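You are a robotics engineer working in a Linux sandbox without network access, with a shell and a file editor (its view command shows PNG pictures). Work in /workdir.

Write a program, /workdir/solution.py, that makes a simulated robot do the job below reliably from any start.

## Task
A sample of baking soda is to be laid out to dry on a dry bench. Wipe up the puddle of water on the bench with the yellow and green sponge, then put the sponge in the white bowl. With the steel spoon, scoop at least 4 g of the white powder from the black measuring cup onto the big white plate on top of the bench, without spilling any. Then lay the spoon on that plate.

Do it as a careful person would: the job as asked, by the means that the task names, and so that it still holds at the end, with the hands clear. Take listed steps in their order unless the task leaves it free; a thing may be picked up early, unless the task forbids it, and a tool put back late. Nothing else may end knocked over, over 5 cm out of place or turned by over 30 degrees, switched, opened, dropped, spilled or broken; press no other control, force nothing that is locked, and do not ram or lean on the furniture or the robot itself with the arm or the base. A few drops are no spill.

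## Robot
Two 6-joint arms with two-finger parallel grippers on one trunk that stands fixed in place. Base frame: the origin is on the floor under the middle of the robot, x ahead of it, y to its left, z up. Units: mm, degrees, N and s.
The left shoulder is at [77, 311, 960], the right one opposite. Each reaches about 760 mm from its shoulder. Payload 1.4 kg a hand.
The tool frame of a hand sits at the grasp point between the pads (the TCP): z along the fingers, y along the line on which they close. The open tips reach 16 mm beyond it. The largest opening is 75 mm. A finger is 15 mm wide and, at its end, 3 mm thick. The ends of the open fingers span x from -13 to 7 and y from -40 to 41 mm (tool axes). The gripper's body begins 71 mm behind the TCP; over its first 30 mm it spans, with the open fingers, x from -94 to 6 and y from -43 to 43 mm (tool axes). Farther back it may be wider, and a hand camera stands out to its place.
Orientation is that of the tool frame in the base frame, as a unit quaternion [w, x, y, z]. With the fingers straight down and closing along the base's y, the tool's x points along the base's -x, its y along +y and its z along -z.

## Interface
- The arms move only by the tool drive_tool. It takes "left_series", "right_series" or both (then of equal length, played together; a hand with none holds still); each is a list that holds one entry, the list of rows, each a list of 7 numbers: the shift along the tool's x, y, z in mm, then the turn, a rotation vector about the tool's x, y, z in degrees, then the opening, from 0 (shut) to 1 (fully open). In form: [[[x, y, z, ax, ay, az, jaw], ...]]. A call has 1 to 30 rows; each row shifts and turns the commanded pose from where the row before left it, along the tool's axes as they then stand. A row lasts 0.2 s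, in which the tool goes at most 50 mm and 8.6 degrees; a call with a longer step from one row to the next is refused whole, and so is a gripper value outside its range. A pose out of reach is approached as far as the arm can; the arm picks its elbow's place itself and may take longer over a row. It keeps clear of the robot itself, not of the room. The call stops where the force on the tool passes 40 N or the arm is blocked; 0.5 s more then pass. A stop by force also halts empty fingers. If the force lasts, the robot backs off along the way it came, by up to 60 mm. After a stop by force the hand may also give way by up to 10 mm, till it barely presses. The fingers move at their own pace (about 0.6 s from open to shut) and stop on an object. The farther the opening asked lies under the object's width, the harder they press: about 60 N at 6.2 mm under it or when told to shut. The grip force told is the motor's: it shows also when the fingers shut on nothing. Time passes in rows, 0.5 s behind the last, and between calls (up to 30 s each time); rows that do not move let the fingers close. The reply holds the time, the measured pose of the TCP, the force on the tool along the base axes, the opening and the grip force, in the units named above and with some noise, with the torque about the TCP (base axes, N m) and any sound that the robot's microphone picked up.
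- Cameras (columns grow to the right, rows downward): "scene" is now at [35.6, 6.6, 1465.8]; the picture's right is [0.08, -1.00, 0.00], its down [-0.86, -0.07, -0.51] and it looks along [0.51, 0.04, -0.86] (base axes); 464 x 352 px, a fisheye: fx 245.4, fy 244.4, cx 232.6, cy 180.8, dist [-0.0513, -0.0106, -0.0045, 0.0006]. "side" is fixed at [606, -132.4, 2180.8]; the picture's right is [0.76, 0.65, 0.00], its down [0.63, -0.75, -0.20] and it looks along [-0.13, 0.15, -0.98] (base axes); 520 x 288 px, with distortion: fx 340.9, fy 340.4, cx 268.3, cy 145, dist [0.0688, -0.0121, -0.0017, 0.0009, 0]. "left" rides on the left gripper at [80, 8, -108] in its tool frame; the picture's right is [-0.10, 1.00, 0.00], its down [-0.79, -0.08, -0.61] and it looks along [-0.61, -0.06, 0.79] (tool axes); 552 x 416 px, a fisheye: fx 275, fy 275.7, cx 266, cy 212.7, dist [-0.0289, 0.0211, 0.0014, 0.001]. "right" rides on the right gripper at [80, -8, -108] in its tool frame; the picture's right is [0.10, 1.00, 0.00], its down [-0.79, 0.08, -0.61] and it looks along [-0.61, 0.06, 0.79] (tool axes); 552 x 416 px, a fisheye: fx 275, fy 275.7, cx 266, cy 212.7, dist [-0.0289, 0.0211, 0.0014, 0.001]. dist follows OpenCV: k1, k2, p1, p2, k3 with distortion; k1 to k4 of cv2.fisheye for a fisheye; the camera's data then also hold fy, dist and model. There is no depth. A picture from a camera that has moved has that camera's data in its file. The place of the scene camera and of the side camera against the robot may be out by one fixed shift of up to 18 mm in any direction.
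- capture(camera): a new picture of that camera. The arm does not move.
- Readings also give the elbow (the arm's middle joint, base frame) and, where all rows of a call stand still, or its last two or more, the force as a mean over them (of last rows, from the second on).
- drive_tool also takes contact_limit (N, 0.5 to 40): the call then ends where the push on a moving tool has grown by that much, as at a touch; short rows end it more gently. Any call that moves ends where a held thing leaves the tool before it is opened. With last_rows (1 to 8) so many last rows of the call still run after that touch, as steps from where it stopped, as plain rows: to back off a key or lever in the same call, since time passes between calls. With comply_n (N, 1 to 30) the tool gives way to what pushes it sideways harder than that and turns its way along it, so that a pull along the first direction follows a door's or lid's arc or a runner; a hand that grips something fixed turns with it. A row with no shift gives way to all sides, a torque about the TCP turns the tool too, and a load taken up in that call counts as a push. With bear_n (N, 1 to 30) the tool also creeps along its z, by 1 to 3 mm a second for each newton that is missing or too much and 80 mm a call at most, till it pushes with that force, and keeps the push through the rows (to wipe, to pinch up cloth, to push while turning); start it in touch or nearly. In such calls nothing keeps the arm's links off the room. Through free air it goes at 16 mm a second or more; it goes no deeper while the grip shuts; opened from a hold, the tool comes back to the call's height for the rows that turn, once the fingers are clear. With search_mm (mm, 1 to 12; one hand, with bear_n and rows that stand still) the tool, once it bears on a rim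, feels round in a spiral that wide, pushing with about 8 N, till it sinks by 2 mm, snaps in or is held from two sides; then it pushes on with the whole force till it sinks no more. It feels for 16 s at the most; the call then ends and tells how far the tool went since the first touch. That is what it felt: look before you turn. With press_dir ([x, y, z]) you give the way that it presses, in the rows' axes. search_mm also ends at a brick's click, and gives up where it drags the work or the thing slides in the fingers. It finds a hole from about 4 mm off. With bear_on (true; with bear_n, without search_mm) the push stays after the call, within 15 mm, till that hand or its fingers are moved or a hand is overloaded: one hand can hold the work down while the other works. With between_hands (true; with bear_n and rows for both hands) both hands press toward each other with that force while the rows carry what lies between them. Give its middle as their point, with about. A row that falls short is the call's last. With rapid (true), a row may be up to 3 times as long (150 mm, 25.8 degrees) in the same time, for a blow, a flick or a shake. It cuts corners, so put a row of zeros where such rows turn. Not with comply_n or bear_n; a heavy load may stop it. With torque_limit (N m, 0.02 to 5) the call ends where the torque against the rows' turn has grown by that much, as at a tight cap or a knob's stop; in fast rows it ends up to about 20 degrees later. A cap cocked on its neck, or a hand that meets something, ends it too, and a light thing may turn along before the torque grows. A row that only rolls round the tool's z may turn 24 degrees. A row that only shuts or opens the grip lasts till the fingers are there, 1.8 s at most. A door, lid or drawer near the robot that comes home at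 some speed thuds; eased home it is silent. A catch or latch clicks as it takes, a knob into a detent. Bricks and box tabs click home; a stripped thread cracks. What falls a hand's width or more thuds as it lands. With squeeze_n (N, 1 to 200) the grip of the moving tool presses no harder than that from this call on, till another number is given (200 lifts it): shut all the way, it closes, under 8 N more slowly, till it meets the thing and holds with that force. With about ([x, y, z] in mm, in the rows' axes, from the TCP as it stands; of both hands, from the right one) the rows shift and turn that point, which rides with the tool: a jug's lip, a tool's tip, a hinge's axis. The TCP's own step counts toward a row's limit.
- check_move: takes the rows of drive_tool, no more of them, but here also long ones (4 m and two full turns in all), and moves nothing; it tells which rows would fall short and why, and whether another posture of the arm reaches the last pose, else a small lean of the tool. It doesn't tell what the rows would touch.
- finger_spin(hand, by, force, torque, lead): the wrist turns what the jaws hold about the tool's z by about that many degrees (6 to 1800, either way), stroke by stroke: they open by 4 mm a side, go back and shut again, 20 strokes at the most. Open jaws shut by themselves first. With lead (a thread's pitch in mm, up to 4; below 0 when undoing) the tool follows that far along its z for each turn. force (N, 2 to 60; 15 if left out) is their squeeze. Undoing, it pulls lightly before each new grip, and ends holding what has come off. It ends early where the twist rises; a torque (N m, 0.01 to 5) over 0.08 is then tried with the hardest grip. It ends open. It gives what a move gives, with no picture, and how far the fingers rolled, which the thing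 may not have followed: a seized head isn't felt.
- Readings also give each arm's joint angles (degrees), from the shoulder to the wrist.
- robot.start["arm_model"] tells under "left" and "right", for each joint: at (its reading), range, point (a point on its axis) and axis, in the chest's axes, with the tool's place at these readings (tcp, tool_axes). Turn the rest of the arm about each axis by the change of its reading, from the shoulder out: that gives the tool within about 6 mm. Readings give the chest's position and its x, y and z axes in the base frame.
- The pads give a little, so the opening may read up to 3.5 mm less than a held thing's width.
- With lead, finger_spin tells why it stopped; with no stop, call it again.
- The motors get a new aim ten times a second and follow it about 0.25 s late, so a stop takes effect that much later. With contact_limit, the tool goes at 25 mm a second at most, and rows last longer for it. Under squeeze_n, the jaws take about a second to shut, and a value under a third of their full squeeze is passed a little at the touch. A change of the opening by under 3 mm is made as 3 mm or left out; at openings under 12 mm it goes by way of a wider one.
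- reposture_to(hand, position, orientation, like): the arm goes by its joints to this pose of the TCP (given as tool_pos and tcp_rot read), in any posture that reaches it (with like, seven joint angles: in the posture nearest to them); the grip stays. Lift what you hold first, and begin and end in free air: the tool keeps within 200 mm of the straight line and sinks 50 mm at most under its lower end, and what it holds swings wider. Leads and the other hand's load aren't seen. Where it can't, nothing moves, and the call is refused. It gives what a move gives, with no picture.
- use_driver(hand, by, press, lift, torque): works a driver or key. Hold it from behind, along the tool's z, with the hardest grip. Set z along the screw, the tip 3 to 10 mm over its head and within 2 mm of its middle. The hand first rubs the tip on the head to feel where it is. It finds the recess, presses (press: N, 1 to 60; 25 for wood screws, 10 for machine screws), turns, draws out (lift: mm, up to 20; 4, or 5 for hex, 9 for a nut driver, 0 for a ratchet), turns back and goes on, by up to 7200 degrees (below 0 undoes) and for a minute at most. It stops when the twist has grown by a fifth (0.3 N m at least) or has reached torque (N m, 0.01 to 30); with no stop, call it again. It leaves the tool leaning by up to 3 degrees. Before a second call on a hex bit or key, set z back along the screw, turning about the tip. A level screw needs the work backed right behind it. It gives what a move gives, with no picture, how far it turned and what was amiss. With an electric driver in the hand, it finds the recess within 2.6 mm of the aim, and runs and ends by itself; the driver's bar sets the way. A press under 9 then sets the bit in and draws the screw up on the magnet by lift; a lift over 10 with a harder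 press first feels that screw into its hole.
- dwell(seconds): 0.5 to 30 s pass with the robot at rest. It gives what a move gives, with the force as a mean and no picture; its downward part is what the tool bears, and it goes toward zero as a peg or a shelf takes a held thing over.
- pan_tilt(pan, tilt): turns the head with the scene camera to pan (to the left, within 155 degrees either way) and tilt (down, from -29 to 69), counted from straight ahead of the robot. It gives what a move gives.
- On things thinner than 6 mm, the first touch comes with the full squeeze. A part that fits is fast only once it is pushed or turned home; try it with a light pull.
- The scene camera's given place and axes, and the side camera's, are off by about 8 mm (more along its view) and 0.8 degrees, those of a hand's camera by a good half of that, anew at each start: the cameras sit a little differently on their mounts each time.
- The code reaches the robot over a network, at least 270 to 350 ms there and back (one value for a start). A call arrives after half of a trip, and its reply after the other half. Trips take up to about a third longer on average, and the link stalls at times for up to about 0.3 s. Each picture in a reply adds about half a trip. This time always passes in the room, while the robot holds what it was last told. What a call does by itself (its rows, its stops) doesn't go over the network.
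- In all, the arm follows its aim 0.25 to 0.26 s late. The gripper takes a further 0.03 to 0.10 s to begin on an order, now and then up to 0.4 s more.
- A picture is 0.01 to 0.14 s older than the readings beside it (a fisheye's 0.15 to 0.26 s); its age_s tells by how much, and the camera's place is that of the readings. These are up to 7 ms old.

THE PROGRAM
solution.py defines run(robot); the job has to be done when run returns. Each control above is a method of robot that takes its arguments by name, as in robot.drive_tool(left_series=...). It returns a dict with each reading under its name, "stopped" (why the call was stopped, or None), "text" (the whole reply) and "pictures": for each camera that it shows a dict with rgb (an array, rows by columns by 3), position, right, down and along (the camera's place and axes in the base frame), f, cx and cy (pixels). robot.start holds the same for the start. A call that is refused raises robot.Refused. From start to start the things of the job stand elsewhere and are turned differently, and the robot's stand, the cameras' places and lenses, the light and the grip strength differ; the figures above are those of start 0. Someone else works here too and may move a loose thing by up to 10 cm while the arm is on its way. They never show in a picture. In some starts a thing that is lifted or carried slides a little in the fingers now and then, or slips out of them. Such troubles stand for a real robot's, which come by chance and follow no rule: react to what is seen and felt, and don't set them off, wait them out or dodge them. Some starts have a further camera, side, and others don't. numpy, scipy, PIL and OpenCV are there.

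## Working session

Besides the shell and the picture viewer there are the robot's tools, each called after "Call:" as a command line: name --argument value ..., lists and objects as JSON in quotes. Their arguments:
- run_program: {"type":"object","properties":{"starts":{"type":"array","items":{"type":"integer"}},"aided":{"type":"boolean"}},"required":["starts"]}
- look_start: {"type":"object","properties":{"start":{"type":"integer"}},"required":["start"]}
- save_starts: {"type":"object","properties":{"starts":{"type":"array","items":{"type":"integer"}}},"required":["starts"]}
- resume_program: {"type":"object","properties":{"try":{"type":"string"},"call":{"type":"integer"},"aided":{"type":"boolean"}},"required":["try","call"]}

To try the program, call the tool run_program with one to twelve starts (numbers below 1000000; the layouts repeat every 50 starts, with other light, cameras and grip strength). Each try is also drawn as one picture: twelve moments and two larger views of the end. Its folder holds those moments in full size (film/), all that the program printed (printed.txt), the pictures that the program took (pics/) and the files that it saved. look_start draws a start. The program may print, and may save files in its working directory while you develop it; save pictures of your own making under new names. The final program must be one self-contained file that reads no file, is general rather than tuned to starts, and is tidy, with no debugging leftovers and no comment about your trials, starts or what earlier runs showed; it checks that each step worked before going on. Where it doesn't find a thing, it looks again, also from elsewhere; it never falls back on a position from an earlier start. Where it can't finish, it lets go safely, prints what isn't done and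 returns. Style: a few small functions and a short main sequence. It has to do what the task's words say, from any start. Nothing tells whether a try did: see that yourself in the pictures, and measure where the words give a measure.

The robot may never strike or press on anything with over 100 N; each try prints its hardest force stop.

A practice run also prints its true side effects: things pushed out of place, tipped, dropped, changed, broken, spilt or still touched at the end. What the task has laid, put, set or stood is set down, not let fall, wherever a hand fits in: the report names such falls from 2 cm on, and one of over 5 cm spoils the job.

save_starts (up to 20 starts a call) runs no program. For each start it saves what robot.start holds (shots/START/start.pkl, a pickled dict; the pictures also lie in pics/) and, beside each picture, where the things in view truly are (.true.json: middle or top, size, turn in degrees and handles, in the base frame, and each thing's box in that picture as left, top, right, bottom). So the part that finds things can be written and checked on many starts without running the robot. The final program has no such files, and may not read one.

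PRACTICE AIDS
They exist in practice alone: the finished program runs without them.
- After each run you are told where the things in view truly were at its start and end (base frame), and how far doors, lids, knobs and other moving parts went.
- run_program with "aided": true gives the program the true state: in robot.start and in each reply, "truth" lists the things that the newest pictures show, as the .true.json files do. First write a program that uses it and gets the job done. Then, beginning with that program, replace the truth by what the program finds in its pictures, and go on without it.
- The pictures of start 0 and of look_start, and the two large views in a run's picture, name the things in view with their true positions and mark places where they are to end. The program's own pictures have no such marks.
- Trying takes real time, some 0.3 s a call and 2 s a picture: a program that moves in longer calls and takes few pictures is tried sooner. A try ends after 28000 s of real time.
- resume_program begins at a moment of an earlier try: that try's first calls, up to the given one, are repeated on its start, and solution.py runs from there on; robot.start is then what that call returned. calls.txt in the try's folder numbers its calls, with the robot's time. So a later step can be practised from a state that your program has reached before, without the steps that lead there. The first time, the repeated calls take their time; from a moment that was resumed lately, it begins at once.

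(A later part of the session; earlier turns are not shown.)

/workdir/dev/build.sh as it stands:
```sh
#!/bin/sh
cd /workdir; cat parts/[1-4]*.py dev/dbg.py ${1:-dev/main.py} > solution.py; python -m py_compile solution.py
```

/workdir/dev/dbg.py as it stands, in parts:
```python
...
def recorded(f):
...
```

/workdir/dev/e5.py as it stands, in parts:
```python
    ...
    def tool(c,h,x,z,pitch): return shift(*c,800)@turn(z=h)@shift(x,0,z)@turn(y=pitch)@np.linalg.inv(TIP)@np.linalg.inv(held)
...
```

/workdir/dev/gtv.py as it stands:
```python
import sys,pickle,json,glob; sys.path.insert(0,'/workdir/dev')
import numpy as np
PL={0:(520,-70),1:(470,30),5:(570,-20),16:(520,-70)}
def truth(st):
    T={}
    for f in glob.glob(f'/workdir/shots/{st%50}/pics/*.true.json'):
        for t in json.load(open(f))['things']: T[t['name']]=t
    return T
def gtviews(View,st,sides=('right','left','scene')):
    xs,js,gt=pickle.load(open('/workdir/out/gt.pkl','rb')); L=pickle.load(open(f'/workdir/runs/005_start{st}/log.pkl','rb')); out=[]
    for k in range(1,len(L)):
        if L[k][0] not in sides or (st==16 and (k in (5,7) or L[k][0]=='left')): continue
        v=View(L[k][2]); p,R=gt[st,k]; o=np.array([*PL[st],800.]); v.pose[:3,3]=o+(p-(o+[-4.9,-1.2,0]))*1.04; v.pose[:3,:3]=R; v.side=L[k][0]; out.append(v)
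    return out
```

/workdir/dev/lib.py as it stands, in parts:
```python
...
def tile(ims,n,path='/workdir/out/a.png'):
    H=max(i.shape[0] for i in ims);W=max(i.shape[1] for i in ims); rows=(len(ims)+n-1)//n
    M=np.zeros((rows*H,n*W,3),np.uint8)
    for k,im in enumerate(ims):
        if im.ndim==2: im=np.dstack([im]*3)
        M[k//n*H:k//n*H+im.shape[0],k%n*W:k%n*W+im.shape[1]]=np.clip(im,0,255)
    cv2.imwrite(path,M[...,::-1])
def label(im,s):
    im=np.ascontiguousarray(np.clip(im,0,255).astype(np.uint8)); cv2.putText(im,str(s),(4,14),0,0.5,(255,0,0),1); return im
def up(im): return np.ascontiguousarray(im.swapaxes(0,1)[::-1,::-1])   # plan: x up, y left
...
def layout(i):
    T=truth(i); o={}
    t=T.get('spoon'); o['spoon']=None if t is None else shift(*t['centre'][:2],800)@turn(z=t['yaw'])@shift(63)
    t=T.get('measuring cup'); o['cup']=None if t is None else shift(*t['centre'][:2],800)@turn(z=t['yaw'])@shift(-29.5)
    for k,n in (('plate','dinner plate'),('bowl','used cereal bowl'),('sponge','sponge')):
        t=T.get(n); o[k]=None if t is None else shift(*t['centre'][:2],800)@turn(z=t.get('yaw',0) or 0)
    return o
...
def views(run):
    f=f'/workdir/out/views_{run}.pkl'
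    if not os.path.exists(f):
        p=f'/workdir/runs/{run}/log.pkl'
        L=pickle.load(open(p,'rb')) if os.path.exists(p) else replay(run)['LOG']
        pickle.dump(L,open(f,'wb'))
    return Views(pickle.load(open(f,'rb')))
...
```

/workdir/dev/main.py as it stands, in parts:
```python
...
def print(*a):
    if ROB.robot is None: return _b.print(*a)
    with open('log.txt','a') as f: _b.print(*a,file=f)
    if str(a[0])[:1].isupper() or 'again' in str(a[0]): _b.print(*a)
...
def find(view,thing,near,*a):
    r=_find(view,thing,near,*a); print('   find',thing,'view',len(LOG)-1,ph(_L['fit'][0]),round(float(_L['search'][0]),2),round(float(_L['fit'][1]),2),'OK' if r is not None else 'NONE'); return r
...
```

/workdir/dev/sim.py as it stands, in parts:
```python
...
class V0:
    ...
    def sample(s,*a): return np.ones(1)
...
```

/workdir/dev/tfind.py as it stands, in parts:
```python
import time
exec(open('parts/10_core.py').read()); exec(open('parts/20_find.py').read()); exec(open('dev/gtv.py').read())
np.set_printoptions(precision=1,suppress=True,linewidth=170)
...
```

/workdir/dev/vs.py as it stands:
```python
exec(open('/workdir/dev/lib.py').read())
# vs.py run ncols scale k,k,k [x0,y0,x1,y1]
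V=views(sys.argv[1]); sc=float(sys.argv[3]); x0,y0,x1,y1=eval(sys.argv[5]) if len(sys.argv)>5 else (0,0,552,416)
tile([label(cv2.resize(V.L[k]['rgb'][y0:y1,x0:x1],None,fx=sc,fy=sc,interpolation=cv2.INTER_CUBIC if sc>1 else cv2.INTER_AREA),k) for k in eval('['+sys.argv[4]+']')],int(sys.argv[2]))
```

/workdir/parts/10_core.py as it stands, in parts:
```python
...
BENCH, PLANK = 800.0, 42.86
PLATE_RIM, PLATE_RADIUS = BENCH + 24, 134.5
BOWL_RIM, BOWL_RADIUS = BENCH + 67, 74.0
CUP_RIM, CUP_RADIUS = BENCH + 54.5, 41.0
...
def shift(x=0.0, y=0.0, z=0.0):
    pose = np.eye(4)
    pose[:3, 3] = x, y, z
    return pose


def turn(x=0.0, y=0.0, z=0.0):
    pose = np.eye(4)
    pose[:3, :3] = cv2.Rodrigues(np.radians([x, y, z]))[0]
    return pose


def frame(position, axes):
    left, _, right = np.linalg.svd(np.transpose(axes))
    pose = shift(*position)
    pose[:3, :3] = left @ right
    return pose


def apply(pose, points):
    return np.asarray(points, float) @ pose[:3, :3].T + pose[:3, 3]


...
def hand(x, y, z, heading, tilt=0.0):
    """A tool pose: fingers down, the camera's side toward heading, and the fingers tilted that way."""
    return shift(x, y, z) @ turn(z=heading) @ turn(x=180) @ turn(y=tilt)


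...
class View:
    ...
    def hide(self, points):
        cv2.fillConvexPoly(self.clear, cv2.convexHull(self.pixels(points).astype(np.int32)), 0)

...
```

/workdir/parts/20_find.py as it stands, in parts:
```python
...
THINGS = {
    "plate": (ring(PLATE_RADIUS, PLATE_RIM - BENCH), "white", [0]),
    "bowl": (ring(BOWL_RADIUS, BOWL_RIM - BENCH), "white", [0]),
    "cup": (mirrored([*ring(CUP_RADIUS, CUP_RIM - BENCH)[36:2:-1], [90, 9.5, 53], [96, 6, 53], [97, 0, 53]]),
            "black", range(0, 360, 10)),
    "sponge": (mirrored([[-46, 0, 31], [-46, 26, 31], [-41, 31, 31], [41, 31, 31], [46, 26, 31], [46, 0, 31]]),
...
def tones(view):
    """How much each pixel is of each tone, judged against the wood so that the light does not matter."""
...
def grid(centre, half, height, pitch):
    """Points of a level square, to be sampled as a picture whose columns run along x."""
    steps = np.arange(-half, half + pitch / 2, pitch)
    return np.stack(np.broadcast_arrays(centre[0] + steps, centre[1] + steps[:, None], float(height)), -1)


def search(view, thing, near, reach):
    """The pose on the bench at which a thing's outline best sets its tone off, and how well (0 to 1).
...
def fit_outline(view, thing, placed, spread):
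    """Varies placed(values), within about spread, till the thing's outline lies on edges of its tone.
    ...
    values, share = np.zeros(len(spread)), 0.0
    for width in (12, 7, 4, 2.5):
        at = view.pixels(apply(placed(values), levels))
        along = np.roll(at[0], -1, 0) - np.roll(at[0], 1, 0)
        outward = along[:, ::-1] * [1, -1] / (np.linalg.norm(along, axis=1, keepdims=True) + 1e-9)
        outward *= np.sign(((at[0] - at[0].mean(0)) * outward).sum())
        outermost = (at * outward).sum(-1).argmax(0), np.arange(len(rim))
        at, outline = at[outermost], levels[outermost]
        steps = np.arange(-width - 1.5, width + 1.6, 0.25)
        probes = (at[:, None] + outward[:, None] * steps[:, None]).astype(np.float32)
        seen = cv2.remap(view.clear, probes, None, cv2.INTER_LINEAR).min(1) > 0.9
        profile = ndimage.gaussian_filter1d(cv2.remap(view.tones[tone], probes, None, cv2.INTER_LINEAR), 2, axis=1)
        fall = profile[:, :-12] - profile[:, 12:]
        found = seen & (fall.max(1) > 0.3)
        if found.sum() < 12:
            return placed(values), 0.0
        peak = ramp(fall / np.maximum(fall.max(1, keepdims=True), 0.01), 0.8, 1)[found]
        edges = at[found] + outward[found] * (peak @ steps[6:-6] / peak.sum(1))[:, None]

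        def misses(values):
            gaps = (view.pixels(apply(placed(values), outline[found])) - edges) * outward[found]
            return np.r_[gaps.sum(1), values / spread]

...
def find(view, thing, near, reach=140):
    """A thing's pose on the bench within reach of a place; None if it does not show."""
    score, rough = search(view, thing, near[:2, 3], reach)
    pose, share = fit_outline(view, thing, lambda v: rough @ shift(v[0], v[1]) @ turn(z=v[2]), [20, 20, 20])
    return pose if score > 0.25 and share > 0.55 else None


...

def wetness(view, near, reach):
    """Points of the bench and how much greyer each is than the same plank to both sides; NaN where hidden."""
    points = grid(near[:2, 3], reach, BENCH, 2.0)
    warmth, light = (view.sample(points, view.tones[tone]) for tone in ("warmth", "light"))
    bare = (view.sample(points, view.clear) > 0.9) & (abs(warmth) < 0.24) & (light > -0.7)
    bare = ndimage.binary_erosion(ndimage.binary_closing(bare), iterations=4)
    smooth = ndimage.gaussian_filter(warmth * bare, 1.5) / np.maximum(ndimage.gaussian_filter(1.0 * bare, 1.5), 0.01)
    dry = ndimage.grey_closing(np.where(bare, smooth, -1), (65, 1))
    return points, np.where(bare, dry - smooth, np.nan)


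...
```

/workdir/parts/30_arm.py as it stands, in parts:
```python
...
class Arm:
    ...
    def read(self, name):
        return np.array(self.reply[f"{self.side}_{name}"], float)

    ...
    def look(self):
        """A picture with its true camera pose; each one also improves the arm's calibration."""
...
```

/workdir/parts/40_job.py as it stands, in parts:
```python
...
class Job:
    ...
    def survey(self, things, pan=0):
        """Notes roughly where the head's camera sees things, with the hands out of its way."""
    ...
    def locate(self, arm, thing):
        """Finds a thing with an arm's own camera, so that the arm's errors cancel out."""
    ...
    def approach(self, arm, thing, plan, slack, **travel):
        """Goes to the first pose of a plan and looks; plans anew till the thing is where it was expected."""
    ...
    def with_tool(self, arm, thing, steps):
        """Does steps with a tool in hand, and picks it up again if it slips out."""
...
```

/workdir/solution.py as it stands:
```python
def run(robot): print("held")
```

```bash
cd /workdir && cat > dev/t6.py <<'E'
exec(open('/workdir/dev/lib.py').read())
ims=[]
for run,lay,k in (('015_start50',0,28),('020_start50',0,28),('020_start50',0,30)):
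    v=views(run)[k]; P=find(v,'plate',layout(lay)['plate'])
    g=grid(P[:2,3],85,810,0.5); im=v.sample(g); L=np.log(cv2.GaussianBlur(im,(0,0),2.5)+6)
    ims.append(up(im)); 
    d=L[...,2]-(L[...,1]+L[...,0])/2; d-=np.median(d); ims.append(up(128+d*2500))
    d=L[...,2]+L[...,0]-2*L[...,1]; d-=np.median(d); ims.append(up(128+d*2500))
    ims.append(up(ndimage.gaussian_gradient_magnitude(np.log(im.mean(2)+6),1.5)*8000))
tile(ims,4)
E
python dev/t6.py
```

```text
Traceback (most recent call last):
  File "/workdir/dev/t6.py", line 5, in <module>
    g=grid(P[:2,3],85,810,0.5); im=v.sample(g); L=np.log(cv2.GaussianBlur(im,(0,0),2.5)+6)
           ~^^^^^^
TypeError: 'NoneType' object is not subscriptable
```

View /workdir/out/a.png

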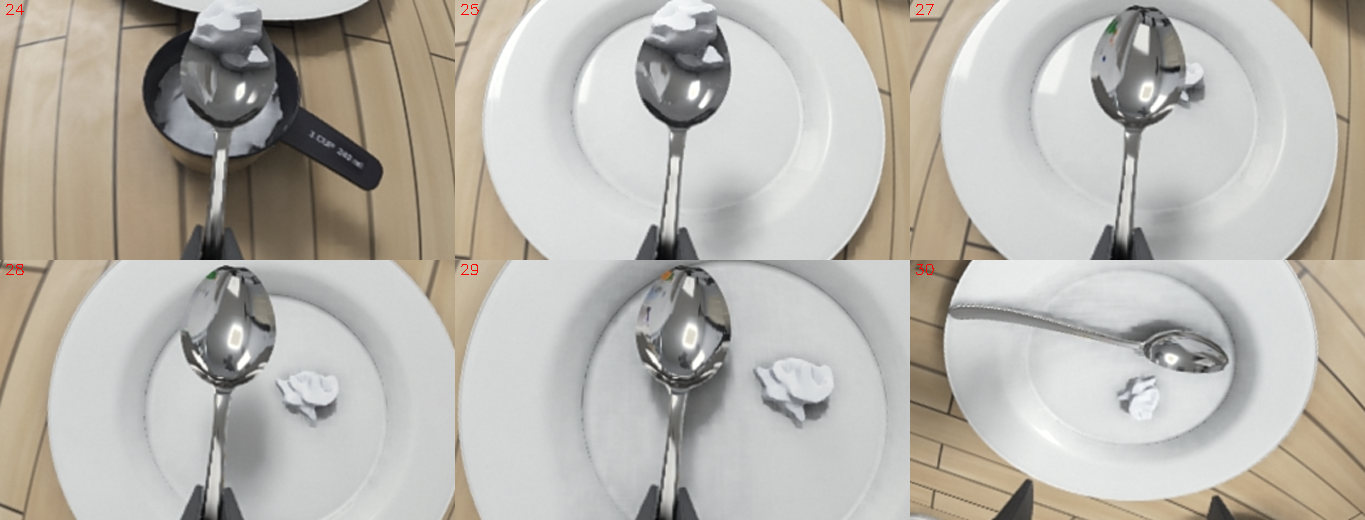

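```bash
cd /workdir && python - <<'E'
p='parts/20_find.py'; s=open(p).read()
s=s.replace('''        steps = np.arange(-width - 1.5, width + 1.6, 0.25)
        probes = (at[:, None] + outward[:, None] * steps[:, None]).astype(np.float32)
''','''        zoom = max(1, at.std(0).sum() / 110)
        steps = np.arange(-width - 1.5, width + 1.6, 0.25) * zoom
        probes = (at[:, None] + outward[:, None] * steps[:, None]).astype(np.float32)
''').replace("return np.r_[gaps.sum(1), values / spread]","return np.r_[gaps.sum(1) / zoom, values / spread]")
open(p,'w').write(s)
E
python dev/t6.py; cat > dev/t5.py <<'E'
exec(open('/workdir/dev/lib.py').read())
V=views('020_start50'); o=layout(0)
for k,th in ((8,'bowl'),(9,'bowl'),(16,'bowl'),(25,'plate'),(28,'plate'),(29,'plate'),(23,'cup'),(6,'sponge'),(21,'spoon')):
    v=V[k]
    if th=='bowl': v.clear*=1-ndimage.maximum_filter((v.tones['green']+v.tones['yellow']>.3),9)
    sc,ro=search(v,th,o[th][:2,3],140); p,sh=fit_outline(v,th,lambda x: ro@shift(x[0],x[1])@turn(z=x[2]),[20,20,20]); print(k,th,p[:2,3],round(float(sc),2),round(float(sh),2))
E
python dev/t5.py
```

```text
8 bowl [645.1 185. ] 0.75 0.49
9 bowl [650.9 184.7] 0.59 0.68
16 bowl [645.8 184.5] 0.77 0.81
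25 plate [525.8 -73.3] 0.76 1.0
28 plate [526.3 -74.4] 0.8 1.0
29 plate [527.6 -75.1] 0.81 1.0
23 cup [ 496.7 -279. ] 0.64 0.84
6 sponge [488.9 245.1] 0.83 0.8
21 spoon [ 336.9 -214.8] 0.71 0.96
```

View /workdir/out/a.png

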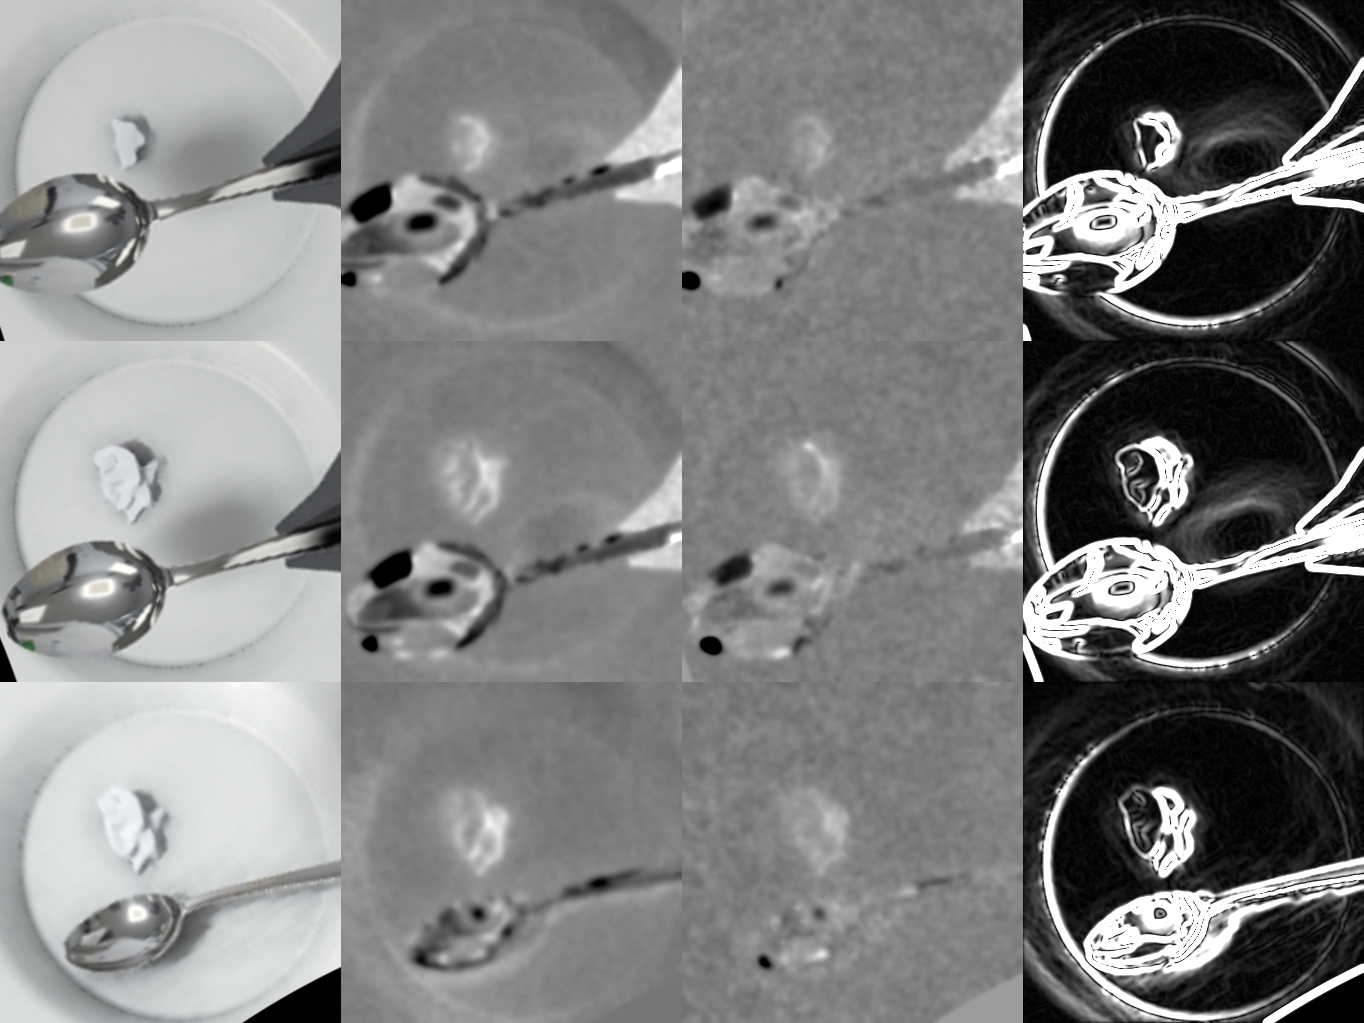

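```bash
cd /workdir && python - <<'E'
p='parts/20_find.py'; s=open(p).read()
s=s.replace('''    pose, share = fit_outline(view, thing, lambda v: rough @ shift(v[0], v[1]) @ turn(z=v[2]), [20, 20, 20])
    return pose if score > 0.25 and share > 0.55 else None
''','''
    def placed(values):
        size = 1 + 0.04 * np.tanh(values[3])
        return rough @ shift(*values[:2]) @ turn(z=values[2]) @ np.diag([size, size, 1, 1])

    pose, share = fit_outline(view, thing, placed, [20, 20, 20, 0.3])
    return frame(pose[:3, 3], pose[:3, :3].T) if score > 0.25 and share > 0.55 else None
''')
s=s.replace('''def wetness(''','''def powder_area(view, plate):
    """How many square mm of the plate's well the powder covers: it is lumpy where the plate is smooth."""
    points = grid(plate[:2, 3], 75, PLATE_FLOOR + 4, 0.5)
    well = (np.linalg.norm(points[..., :2] - plate[:2, 3], axis=-1) < 64) & (view.sample(points, view.clear) > 0.9)
    slope = ndimage.gaussian_gradient_magnitude(np.log(view.sample(points).mean(2) + 6), 1.5)
    edges = well & (slope > max(0.008, 4 * np.median(slope[well])))
    lumps = ndimage.binary_fill_holes(ndimage.binary_closing(edges, iterations=9))
    return ndimage.binary_erosion(lumps, iterations=4)


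def wetness(''')
open(p,'w').write(s)
p='parts/10_core.py'; s=open(p).read()
s=s.replace("PLATE_RIM, PLATE_RADIUS = BENCH + 24, 134.5","PLATE_FLOOR, PLATE_RIM, PLATE_RADIUS = BENCH + 6, BENCH + 24, 134.5")
open(p,'w').write(s)
E
cat > dev/t5.py <<'E'
exec(open('/workdir/dev/lib.py').read())
V=views('020_start50'); o=layout(0)
_f=fit_outline
def fit_outline(*a):
    r=_f(*a); print(round(float(r[1]),2),round(float(np.linalg.norm(r[0][:3,0])),3),end=' '); return r
for k,th in ((3,'bowl'),(8,'bowl'),(9,'bowl'),(16,'bowl'),(25,'plate'),(28,'plate'),(19,'cup'),(23,'cup'),(5,'sponge'),(6,'sponge'),(20,'spoon'),(21,'spoon')):
    v=V[k]
    if th=='bowl': v.clear*=1-ndimage.maximum_filter((v.tones['green']+v.tones['yellow']>.3),9)
    p=find(v,th,o[th]); print(k,th,p is not None and p[:2,3])
E
python dev/t5.py
cat > dev/x2.py <<'E'
exec(open('/workdir/dev/main.py').read())
def _run(robot):
    job = Job(robot); left, right = job.arms
    right.look(); job.survey([*THINGS])
    for thing in ("plate", "cup"): job.locate(right, thing)
    job.with_tool(right, "spoon", [job.spoon_powder, job.lay_spoon])
run=recorded(_run)
E
dev/build.sh dev/x2.py
```

```text
1.0 1.01 3 bowl [648.4 186.9]
1.0 1.039 8 bowl [649.7 183.8]
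0.82 1.025 9 bowl [649.4 184.5]
1.0 1.028 16 bowl [649.1 183.8]
1.0 1.01 25 plate [525.9 -71.5]
1.0 1.011 28 plate [526.7 -73. ]
1.0 0.993 19 cup [ 497.2 -281.4]
0.83 0.993 23 cup [ 496.5 -279.4]
1.0 1.013 5 sponge [488.6 243.2]
0.96 1.01 6 sponge [489.1 244.6]
0.93 0.997 20 spoon [ 336.4 -217.1]
0.96 0.997 21 spoon [ 336.9 -214.8]
```

```bash
cd /workdir && sed -i 's/BENCH + 24, 134.5/BENCH + 24, 135.5/; s/BENCH + 67, 74.0/BENCH + 67, 75.0/' parts/10_core.py && dev/build.sh dev/x2.py
```

```text
(no output)
```

Call:
run_program --starts '[52,57,65,73,89,94]'

```text
start 52: the program ran to its end; ended at 120 s after 44 calls; force stops 0; side effects: sponge was laid on the spill, not wiped over it; picture: runs/022_start52/film.png
truly, at the start (base frame, mm): sponge middle [453.0, 173.0, 816.0]; used cereal bowl middle [620.0, 180.0, 834.0], turned -90.0 degrees; spoon middle [270.0, -126.0, 809.0], turned 84.0 degrees; measuring cup middle [475.0, -252.0, 828.0], turned -101.0 degrees; dinner plate middle [470.0, -20.0, 812.0], turned -90.0 degrees; cutlery basket middle [396.0, 796.0, 833.0], turned 0.0 degrees
truly, at the end (base frame, mm): sponge middle [453.0, 173.0, 816.0]; used cereal bowl middle [620.0, 180.0, 834.0], turned -90.0 degrees; spoon middle [453.0, -65.0, 823.0], turned 115.0 degrees; measuring cup middle [475.0, -252.0, 828.0], turned -101.0 degrees; dinner plate middle [470.0, -20.0, 812.0], turned -90.0 degrees; toothbrush middle [735.0, 100.0, 808.0], turned -85.0 degrees; left bench drawer middle [440.0, 182.0, 674.0], slid to 0.0 (shut 0.0, open 420.0); funnel middle [850.0, -140.0, 862.0], turned 0.0 degrees; spray bottle middle [880.0, 10.0, 935.0], turned -90.0 degrees; spray bottle trigger middle [880.0, 47.0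, 1025.0], turned to -0.0 degrees (shut 0.0, open 20.0); cutlery basket middle [396.0, 796.0, 833.0], turned 0.0 degrees
truly, parts that move: left bench drawer slides from 0 (shut) to 420 (open) mm: 0 at the start, 0 to 0 on the way, 0 at the end; right bench drawer slides from 0 (shut) to 420 (open) mm: 0 at the start, 0 to 0 on the way, 0 at the end; kitchen scale tare button slides from 0 (shut) to 2 (open) mm: -0 at the start, -0 to -0 on the way, -0 at the end; spray bottle trigger turns from 0 (shut) to 20 (open) degrees: -0 at the start, -0 to -0 on the way, -0 at the end

start 57: the program ran to its end; ended at 120 s after 44 calls; force stops 0; side effects: sponge was laid on the spill, not wiped over it; picture: runs/022_start57/film.png
truly, at the start (base frame, mm): sponge middle [501.0, 216.0, 816.0]; used cereal bowl middle [674.0, 239.0, 834.0], turned -6.0 degrees; spoon middle [319.0, -167.0, 809.0], turned 102.0 degrees; measuring cup middle [485.0, -270.0, 828.0], turned -32.0 degrees; dinner plate middle [520.0, -20.0, 812.0], turned -90.0 degrees; cutlery basket middle [446.0, 796.0, 833.0], turned 0.0 degrees
truly, at the end (base frame, mm): sponge middle [501.0, 216.0, 816.0]; used cereal bowl middle [674.0, 239.0, 834.0], turned -6.0 degrees; spoon middle [501.0, -62.0, 823.0], turned 111.0 degrees; measuring cup middle [485.0, -270.0, 828.0], turned -32.0 degrees; dinner plate middle [520.0, -20.0, 812.0], turned -90.0 degrees; toothbrush middle [785.0, 100.0, 808.0], turned -85.0 degrees; left bench drawer middle [491.0, 182.0, 674.0], slid to 0.0 (shut 0.0, open 420.0); funnel middle [900.0, -140.0, 862.0], turned 0.0 degrees; spray bottle middle [930.0, 10.0, 935.0], turned -90.0 degrees; spray bottle trigger middle [930.0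, 46.0, 1025.0], turned to -0.0 degrees (shut 0.0, open 20.0)
truly, parts that move: right bench drawer slides from 0 (shut) to 420 (open) mm: 0 at the start, 0 to 0 on the way, 0 at the end; left bench drawer slides from 0 (shut) to 420 (open) mm: 0 at the start, 0 to 0 on the way, 0 at the end; kitchen scale tare button slides from 0 (shut) to 2 (open) mm: -0 at the start, -0 to -0 on the way, -0 at the end; spray bottle trigger turns from 0 (shut) to 20 (open) degrees: -0 at the start, -0 to -0 on the way, -0 at the end

start 65: the program ran to its end; ended at 122 s after 43 calls; force stops 0; side effects: sponge was laid on the spill, not wiped over it; picture: runs/022_start65/film.png
truly, at the start (base frame, mm): sponge middle [508.0, 327.0, 816.0]; used cereal bowl middle [670.0, 230.0, 834.0], turned -90.0 degrees; spoon middle [314.0, -26.0, 809.0], turned 94.0 degrees; measuring cup middle [429.0, -213.0, 828.0], turned -90.0 degrees; dinner plate middle [520.0, 30.0, 812.0], turned -90.0 degrees
truly, at the end (base frame, mm): sponge middle [508.0, 327.0, 816.0]; used cereal bowl middle [670.0, 230.0, 834.0], turned -90.0 degrees; spoon middle [498.0, -17.0, 823.0], turned 102.0 degrees; measuring cup middle [429.0, -213.0, 828.0], turned -90.0 degrees; dinner plate middle [520.0, 30.0, 812.0], turned -90.0 degrees; left bench drawer middle [491.0, 232.0, 674.0], slid to 0.0 (shut 0.0, open 420.0); toothbrush middle [785.0, 150.0, 808.0], turned -85.0 degrees; funnel middle [900.0, -90.0, 862.0], turned 0.0 degrees
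truly, parts that move: left bench drawer slides from 0 (shut) to 420 (open) mm: 0 at the start, 0 to 0 on the way, 0 at the end; right bench drawer slides from 0 (shut) to 420 (open) mm: 0 at the start, 0 to 0 on the way, 0 at the end; kitchen scale tare button slides from 0 (shut) to 2 (open) mm: -0 at the start, -0 to -0 on the way, -0 at the end; spray bottle trigger turns from 0 (shut) to 20 (open) degrees: -0 at the start, -0 to -0 on the way, -0 at the end

start 73: the program ran to its end; ended at 133 s after 48 calls; force stops 0; side effects: sponge was laid on the spill, not wiped over it; picture: runs/022_start73/film.png
truly, at the start (base frame, mm): sponge middle [568.0, 300.0, 816.0]; used cereal bowl middle [720.0, 180.0, 834.0], turned -90.0 degrees; spoon middle [371.0, -145.0, 809.0], turned -76.0 degrees; measuring cup middle [561.0, -259.0, 828.0], turned 153.0 degrees; dinner plate middle [570.0, -20.0, 812.0], turned -90.0 degrees
truly, at the end (base frame, mm): sponge middle [568.0, 300.0, 816.0]; used cereal bowl middle [720.0, 180.0, 834.0], turned -90.0 degrees; spoon middle [541.0, -61.0, 823.0], turned 96.0 degrees; measuring cup middle [561.0, -259.0, 828.0], turned 153.0 degrees; dinner plate middle [570.0, -20.0, 812.0], turned -90.0 degrees; left bench drawer middle [541.0, 182.0, 674.0], slid to 0.0 (shut 0.0, open 420.0); toothbrush middle [835.0, 100.0, 808.0], turned -85.0 degrees; funnel middle [950.0, -140.0, 862.0], turned 0.0 degrees
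truly, parts that move: right bench drawer slides from 0 (shut) to 420 (open) mm: 0 at the start, 0 to 0 on the way, 0 at the end; kitchen scale tare button slides from 0 (shut) to 2 (open) mm: -0 at the start, -0 to -0 on the way, -0 at the end; left bench drawer slides from 0 (shut) to 420 (open) mm: 0 at the start, 0 to 0 on the way, 0 at the end; spray bottle trigger turns from 0 (shut) to 20 (open) degrees: -0 at the start, -0 to -0 on the way, -0 at the end

start 89: the program ran to its end; ended at 163 s after 58 calls; force stops 0; side effects: sponge was laid on the spill, not wiped over it; picture: runs/022_start89/film.png
truly, at the start (base frame, mm): sponge middle [532.0, 310.0, 816.0]; used cereal bowl middle [688.0, 253.0, 834.0], turned -82.0 degrees; spoon middle [375.0, -80.0, 809.0], turned -86.0 degrees; measuring cup middle [506.0, -261.0, 828.0], turned 170.0 degrees; dinner plate middle [570.0, -20.0, 812.0], turned -90.0 degrees; cutlery basket middle [496.0, 796.0, 833.0], turned 0.0 degrees
truly, at the end (base frame, mm): sponge middle [532.0, 310.0, 816.0]; used cereal bowl middle [688.0, 253.0, 834.0], turned -82.0 degrees; spoon middle [538.0, -61.0, 823.0], turned 82.0 degrees; measuring cup middle [506.0, -261.0, 828.0], turned 170.0 degrees; dinner plate middle [570.0, -20.0, 812.0], turned -90.0 degrees; left bench drawer middle [541.0, 182.0, 674.0], slid to 0.0 (shut 0.0, open 420.0); toothbrush middle [835.0, 100.0, 808.0], turned -85.0 degrees; funnel middle [950.0, -140.0, 862.0], turned 0.0 degrees
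truly, parts that move: right bench drawer slides from 0 (shut) to 420 (open) mm: 0 at the start, 0 to 0 on the way, 0 at the end; kitchen scale tare button slides from 0 (shut) to 2 (open) mm: -0 at the start, -0 to -0 on the way, -0 at the end; left bench drawer slides from 0 (shut) to 420 (open) mm: 0 at the start, 0 to 0 on the way, 0 at the end; spray bottle trigger turns from 0 (shut) to 20 (open) degrees: -0 at the start, -0 to -0 on the way, -0 at the end

start 94: the program ran to its end; ended at 125 s after 46 calls; force stops 0; side effects: sponge was laid on the spill, not wiped over it; picture: runs/022_start94/film.png
truly, at the start (base frame, mm): sponge middle [451.0, 186.0, 816.0]; used cereal bowl middle [634.0, 320.0, 834.0], turned -11.0 degrees; spoon middle [262.0, -81.0, 809.0], turned -76.0 degrees; measuring cup middle [328.0, -270.0, 828.0], turned -173.0 degrees; dinner plate middle [470.0, -20.0, 812.0], turned -90.0 degrees; cutlery basket middle [396.0, 796.0, 833.0], turned 0.0 degrees; left bench drawer middle [441.0, 182.0, 674.0], slid to 0.0 (shut 0.0, open 420.0)
truly, at the end (base frame, mm): sponge middle [451.0, 186.0, 816.0]; used cereal bowl middle [634.0, 320.0, 834.0], turned -11.0 degrees; spoon middle [460.0, -66.0, 823.0], turned 122.0 degrees; measuring cup middle [328.0, -270.0, 828.0], turned -173.0 degrees; dinner plate middle [470.0, -20.0, 812.0], turned -90.0 degrees; toothbrush middle [735.0, 100.0, 808.0], turned -85.0 degrees; left bench drawer middle [441.0, 182.0, 674.0], slid to 0.0 (shut 0.0, open 420.0); funnel middle [850.0, -140.0, 862.0], turned 0.0 degrees; spray bottle middle [880.0, 10.0, 935.0], turned -90.0 degrees; spray bottle trigger middle [880.0, 46.0, 1025.0], turned to -0.0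 degrees (shut 0.0, open 20.0)
truly, parts that move: left bench drawer slides from 0 (shut) to 420 (open) mm: 0 at the start, 0 to 0 on the way, 0 at the end; right bench drawer slides from 0 (shut) to 420 (open) mm: 0 at the start, 0 to 0 on the way, 0 at the end; kitchen scale tare button slides from 0 (shut) to 2 (open) mm: -0 at the start, -0 to -0 on the way, -0 at the end; spray bottle trigger turns from 0 (shut) to 20 (open) degrees: -0 at the start, -0 to -0 on the way, -0 at the end
```

```bash
cd /workdir; grep -E "NONE|held|inhand|again" runs/022_*/log.txt | cut -c10-140; cat > dev/heaps.py <<'E'
exec(open('/workdir/dev/lib.py').read())
import re
ims=[];ims2=[]
for run in sorted(os.path.basename(r) for a in sys.argv[1:] for r in glob.glob('/workdir/runs/'+a+'*')):
    V=views(run); log=open(f'/workdir/runs/{run}/log.txt').read()
    m=re.findall(r'lay_spoon/approach.*\n\s+find plate view (\d+) \[\s*(\S+)\s+(\S+)',log)
    if not m: print(run,'none'); continue
    k=int(m[-1][0]); P=shift(float(m[-1][1]),float(m[-1][2]),800); v=V[k]
    held=re.findall(r'spoon_powder/approach.*\n\s+find plate view (\d+)',log)
    v.hide(apply(v.tool@np.linalg.inv(hand(-80,0,19,0,30)),THINGS['spoon'][0]*[1.1,1.35,1]))
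    A=powder_area(v,P); im=v.sample(grid(P[:2,3],75,PLATE_FLOOR+4,.5)); im[A^ndimage.binary_erosion(A)]=(255,0,0)
    ims.append(label(cv2.resize(up(im),(240,240)),f'{run[-7:]} {A.sum()/4:.0f}')); ims2.append(cv2.resize(V.L[int(held[-1])]['rgb'][:120,215:335],(240,240),interpolation=cv2.INTER_CUBIC))
n=6; out=[]
for i in range(0,len(ims),n): pad=[np.zeros((240,240,3))]*(n-len(ims[i:i+n])); out+=ims[i:i+n]+pad+ims2[i:i+n]+pad
tile(out,n)
E
python dev/heaps.py 022
```

```text
start52/log.txt:   inhand view 5 0.96
start52/log.txt:held [ 1.9 -2.5 -2.4 -1.2  0.7 -0.8]
start57/log.txt:   inhand view 5 0.94
start57/log.txt:held [ 2.6 -0.6 -3.3  2.4  3.1  0.2]
start65/log.txt:   inhand view 5 0.78
start65/log.txt:held [ 2.6  0.6 -5.3 -0.4  3.2 -0.3]
start73/log.txt:   inhand view 5 0.94
start73/log.txt:held [ 1.2  0.1 -0.6 -1.   3.3 -0.5]
start89/log.txt:   inhand view 5 0.76
start89/log.txt:held [ 0.6 -2.   0.6 -0.9 -0.1 -1. ]
start89/log.txt:   find cup view 6 [ 536.8 -264.1  800.   179.2] 0.48 0.45 NONE
start89/log.txt:   find cup view 8 [ 537.2 -263.5  800.   174.4] 0.53 0.52 NONE
start89/log.txt:   find cup view 10 [ 537.5 -263.9  800.   178.7] 0.5 0.45 NONE
start94/log.txt:   inhand view 5 0.76
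start94/log.txt:held [-2.2 -0.2 -0.8  0.1  1.2  0.1]
```

View /workdir/out/a.png

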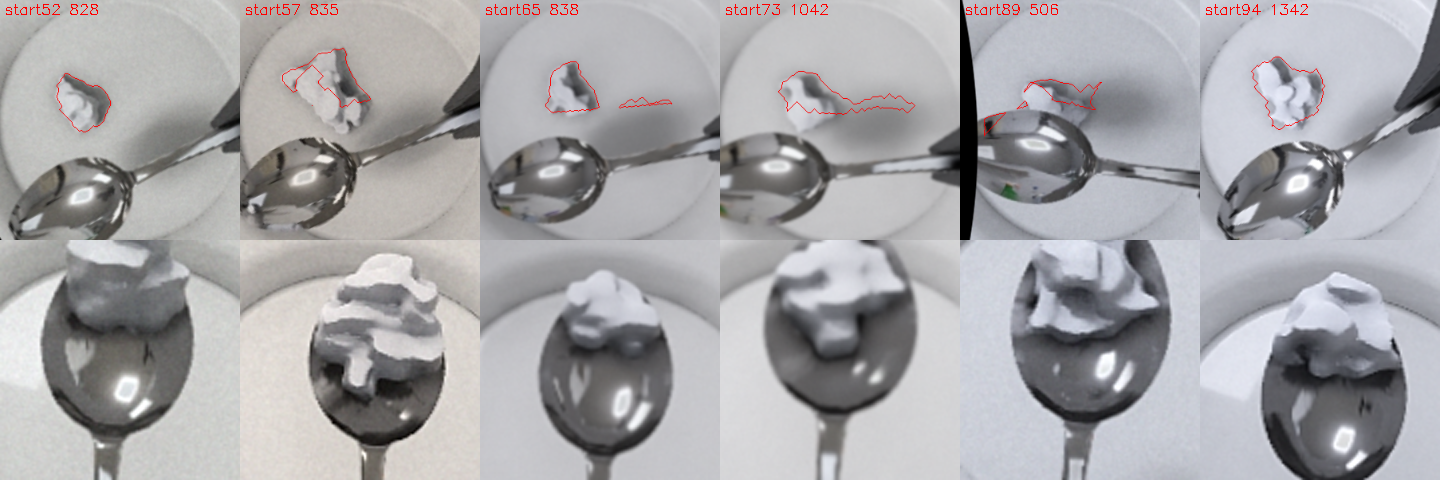

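```bash
cd /workdir && echo 'def run(robot): pass' > solution.py; grep -E "spoon_powder/approach" runs/022_start{52,65,57}/log.txt | cut -c1-70; python dev/vs.py 022_start89 3 0.8 5,6,7,8,11,12; cp out/a.png out/b.png
```

```text
runs/022_start52/log.txt:[21] 48s spoon_powder/approach r [ 480. -313.
runs/022_start52/log.txt:[28] 77s spoon_powder/approach r [ 500. -130.
runs/022_start65/log.txt:[21] 50s spoon_powder/approach r [ 457. -272.
runs/022_start65/log.txt:[28] 78s spoon_powder/approach r [526. -83. 8
runs/022_start57/log.txt:[21] 47s spoon_powder/approach r [ 470. -346.
runs/022_start57/log.txt:[28] 76s spoon_powder/approach r [ 530. -131.
```

View /workdir/out/b.png

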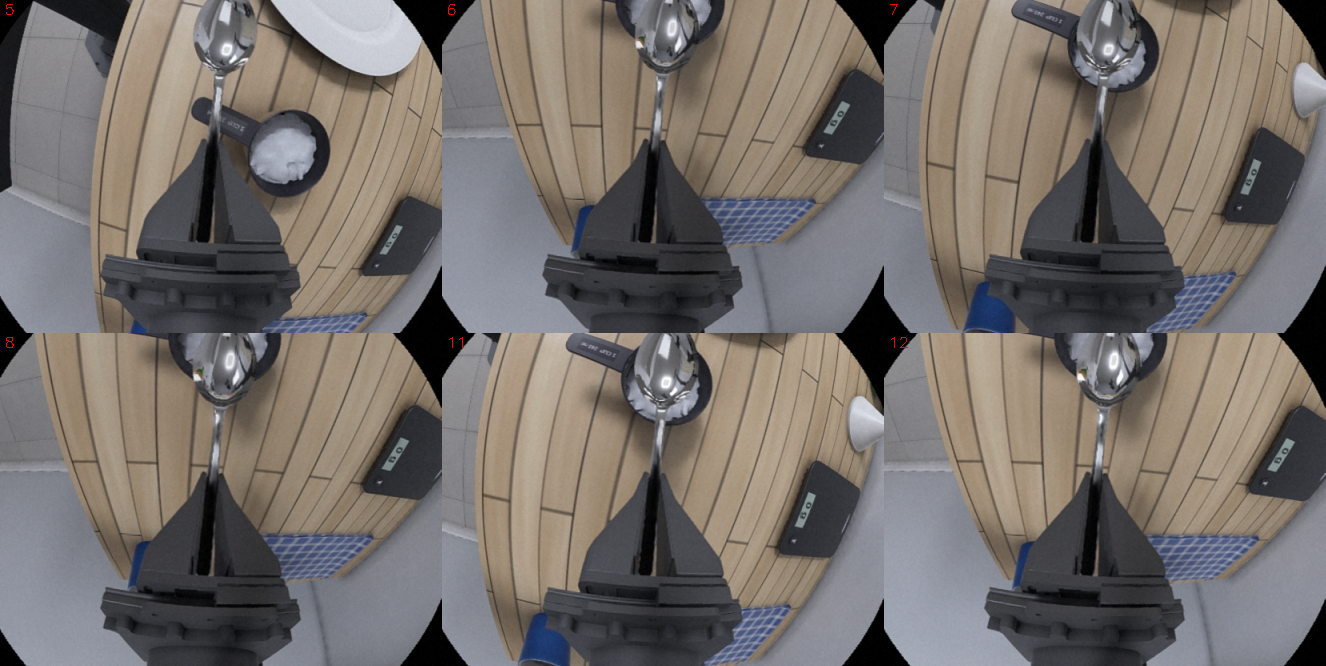

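Call:
resume_program --try "022_start65" --call 27

```text
start 65: the program ran to its end; ended at 72 s after 0 calls; force stops 0; side effects: spilled 6 ml or g; spilled 6 ml, and the words allow no drop; soda spoon is still touched; sponge was laid on the spill, not wiped over it; something was spilt; picture: runs/023_start65/film.png
truly, at the start (base frame, mm): sponge middle [508.0, 327.0, 816.0]; used cereal bowl middle [670.0, 230.0, 834.0], turned -90.0 degrees; spoon middle [314.0, -26.0, 809.0], turned 94.0 degrees; measuring cup middle [429.0, -213.0, 828.0], turned -90.0 degrees; dinner plate middle [520.0, 30.0, 812.0], turned -90.0 degrees
truly, at the end (base frame, mm): sponge middle [508.0, 327.0, 816.0]; used cereal bowl middle [670.0, 230.0, 834.0], turned -90.0 degrees; spoon middle [449.0, -254.0, 883.0], turned 104.0 degrees; measuring cup middle [429.0, -213.0, 828.0], turned -90.0 degrees; dinner plate middle [520.0, 30.0, 812.0], turned -90.0 degrees; right bench drawer middle [490.0, -413.0, 674.0], slid to 0.0 (shut 0.0, open 420.0); kitchen scale tare button middle [764.0, -355.0, 819.0], slid to -0.0 (shut 0.0, open 2.0); used mug middle [400.0, -618.0, 847.0], turned -90.0 degrees; kitchen scale middle [850.0, -300.0, 809.0], turned -90.0 degrees; left bench drawer middle [491.0, 232.0, 674.0], slid to 0.0 (shut 0.0, open 420.0)
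truly, parts that move: left bench drawer slides from 0 (shut) to 420 (open) mm: 0 at the start, 0 to 0 on the way, 0 at the end; right bench drawer slides from 0 (shut) to 420 (open) mm: 0 at the start, 0 to 0 on the way, 0 at the end; kitchen scale tare button slides from 0 (shut) to 2 (open) mm: -0 at the start, -0 to -0 on the way, -0 at the end
```

Call:
resume_program --try "022_start52" --call 27

```text
start 52: the program ran to its end; ended at 70 s after 0 calls; force stops 0; side effects: spilled 10 ml or g; spilled 10 ml, and the words allow no drop; soda spoon is still touched; sponge was laid on the spill, not wiped over it; something was spilt; picture: runs/024_start52/film.png
truly, at the start (base frame, mm): sponge middle [453.0, 173.0, 816.0]; used cereal bowl middle [620.0, 180.0, 834.0], turned -90.0 degrees; spoon middle [270.0, -126.0, 809.0], turned 84.0 degrees; measuring cup middle [475.0, -252.0, 828.0], turned -101.0 degrees; dinner plate middle [470.0, -20.0, 812.0], turned -90.0 degrees; cutlery basket middle [396.0, 796.0, 833.0], turned 0.0 degrees
truly, at the end (base frame, mm): sponge middle [453.0, 173.0, 816.0]; used cereal bowl middle [620.0, 180.0, 834.0], turned -90.0 degrees; spoon middle [482.0, -295.0, 882.0], turned 90.0 degrees; measuring cup middle [475.0, -252.0, 828.0], turned -101.0 degrees; dinner plate middle [470.0, -20.0, 812.0], turned -90.0 degrees; kitchen scale tare button middle [714.0, -405.0, 819.0], slid to -0.0 (shut 0.0, open 2.0); right bench drawer middle [440.0, -463.0, 674.0], slid to 0.0 (shut 0.0, open 420.0); kitchen scale middle [800.0, -350.0, 809.0], turned -90.0 degrees; used mug middle [350.0, -668.0, 847.0], turned -90.0 degrees; funnel middle [850.0, -140.0, 862.0], turned 0.0 degrees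; tea towel middle [700.0, -688.0, 803.0], its own corners [[533.0, -574.0, 801.0], [535.0, -579.0, 803.0], [542.0, -578.0, 804.0], [546.0, -578.0, 806.0]], 26% lying open; cutlery basket middle [396.0, 796.0, 833.0], turned 0.0 degrees; left bench drawer middle [440.0, 182.0, 674.0], slid to 0.0 (shut 0.0, open 420.0)
truly, parts that move: left bench drawer slides from 0 (shut) to 420 (open) mm: 0 at the start, 0 to 0 on the way, 0 at the end; right bench drawer slides from 0 (shut) to 420 (open) mm: 0 at the start, 0 to 0 on the way, 0 at the end; kitchen scale tare button slides from 0 (shut) to 2 (open) mm: -0 at the start, -0 to -0 on the way, -0 at the end
```

Call:
resume_program --try "022_start57" --call 27

```text
start 57: the program ran to its end; ended at 69 s after 0 calls; force stops 0; side effects: spilled 15 ml or g; spilled 15 ml, and the words allow no drop; soda spoon is still touched; sponge was laid on the spill, not wiped over it; something was spilt; picture: runs/025_start57/film.png
truly, at the start (base frame, mm): sponge middle [501.0, 216.0, 816.0]; used cereal bowl middle [674.0, 239.0, 834.0], turned -6.0 degrees; spoon middle [319.0, -167.0, 809.0], turned 102.0 degrees; measuring cup middle [485.0, -270.0, 828.0], turned -32.0 degrees; dinner plate middle [520.0, -20.0, 812.0], turned -90.0 degrees; cutlery basket middle [446.0, 796.0, 833.0], turned 0.0 degrees
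truly, at the end (base frame, mm): sponge middle [501.0, 216.0, 816.0]; used cereal bowl middle [674.0, 239.0, 834.0], turned -6.0 degrees; spoon middle [465.0, -326.0, 875.0], turned 94.0 degrees; measuring cup middle [485.0, -270.0, 828.0], turned -32.0 degrees; dinner plate middle [520.0, -20.0, 812.0], turned -90.0 degrees; right bench drawer middle [490.0, -463.0, 674.0], slid to 0.0 (shut 0.0, open 420.0); kitchen scale tare button middle [764.0, -405.0, 819.0], slid to -0.0 (shut 0.0, open 2.0); used mug middle [400.0, -668.0, 847.0], turned -90.0 degrees; kitchen scale middle [850.0, -350.0, 809.0], turned -90.0 degrees; tea towel middle [750.0, -688.0, 803.0], its own corners [[583.0, -574.0, 801.0], [585.0, -579.0, 803.0], [591.0, -578.0, 804.0], [596.0, -578.0, 806.0]], 26% lying open
truly, parts that move: right bench drawer slides from 0 (shut) to 420 (open) mm: 0 at the start, 0 to 0 on the way, 0 at the end; left bench drawer slides from 0 (shut) to 420 (open) mm: 0 at the start, 0 to 0 on the way, 0 at the end; kitchen scale tare button slides from 0 (shut) to 2 (open) mm: -0 at the start, -0 to -0 on the way, -0 at the end
```

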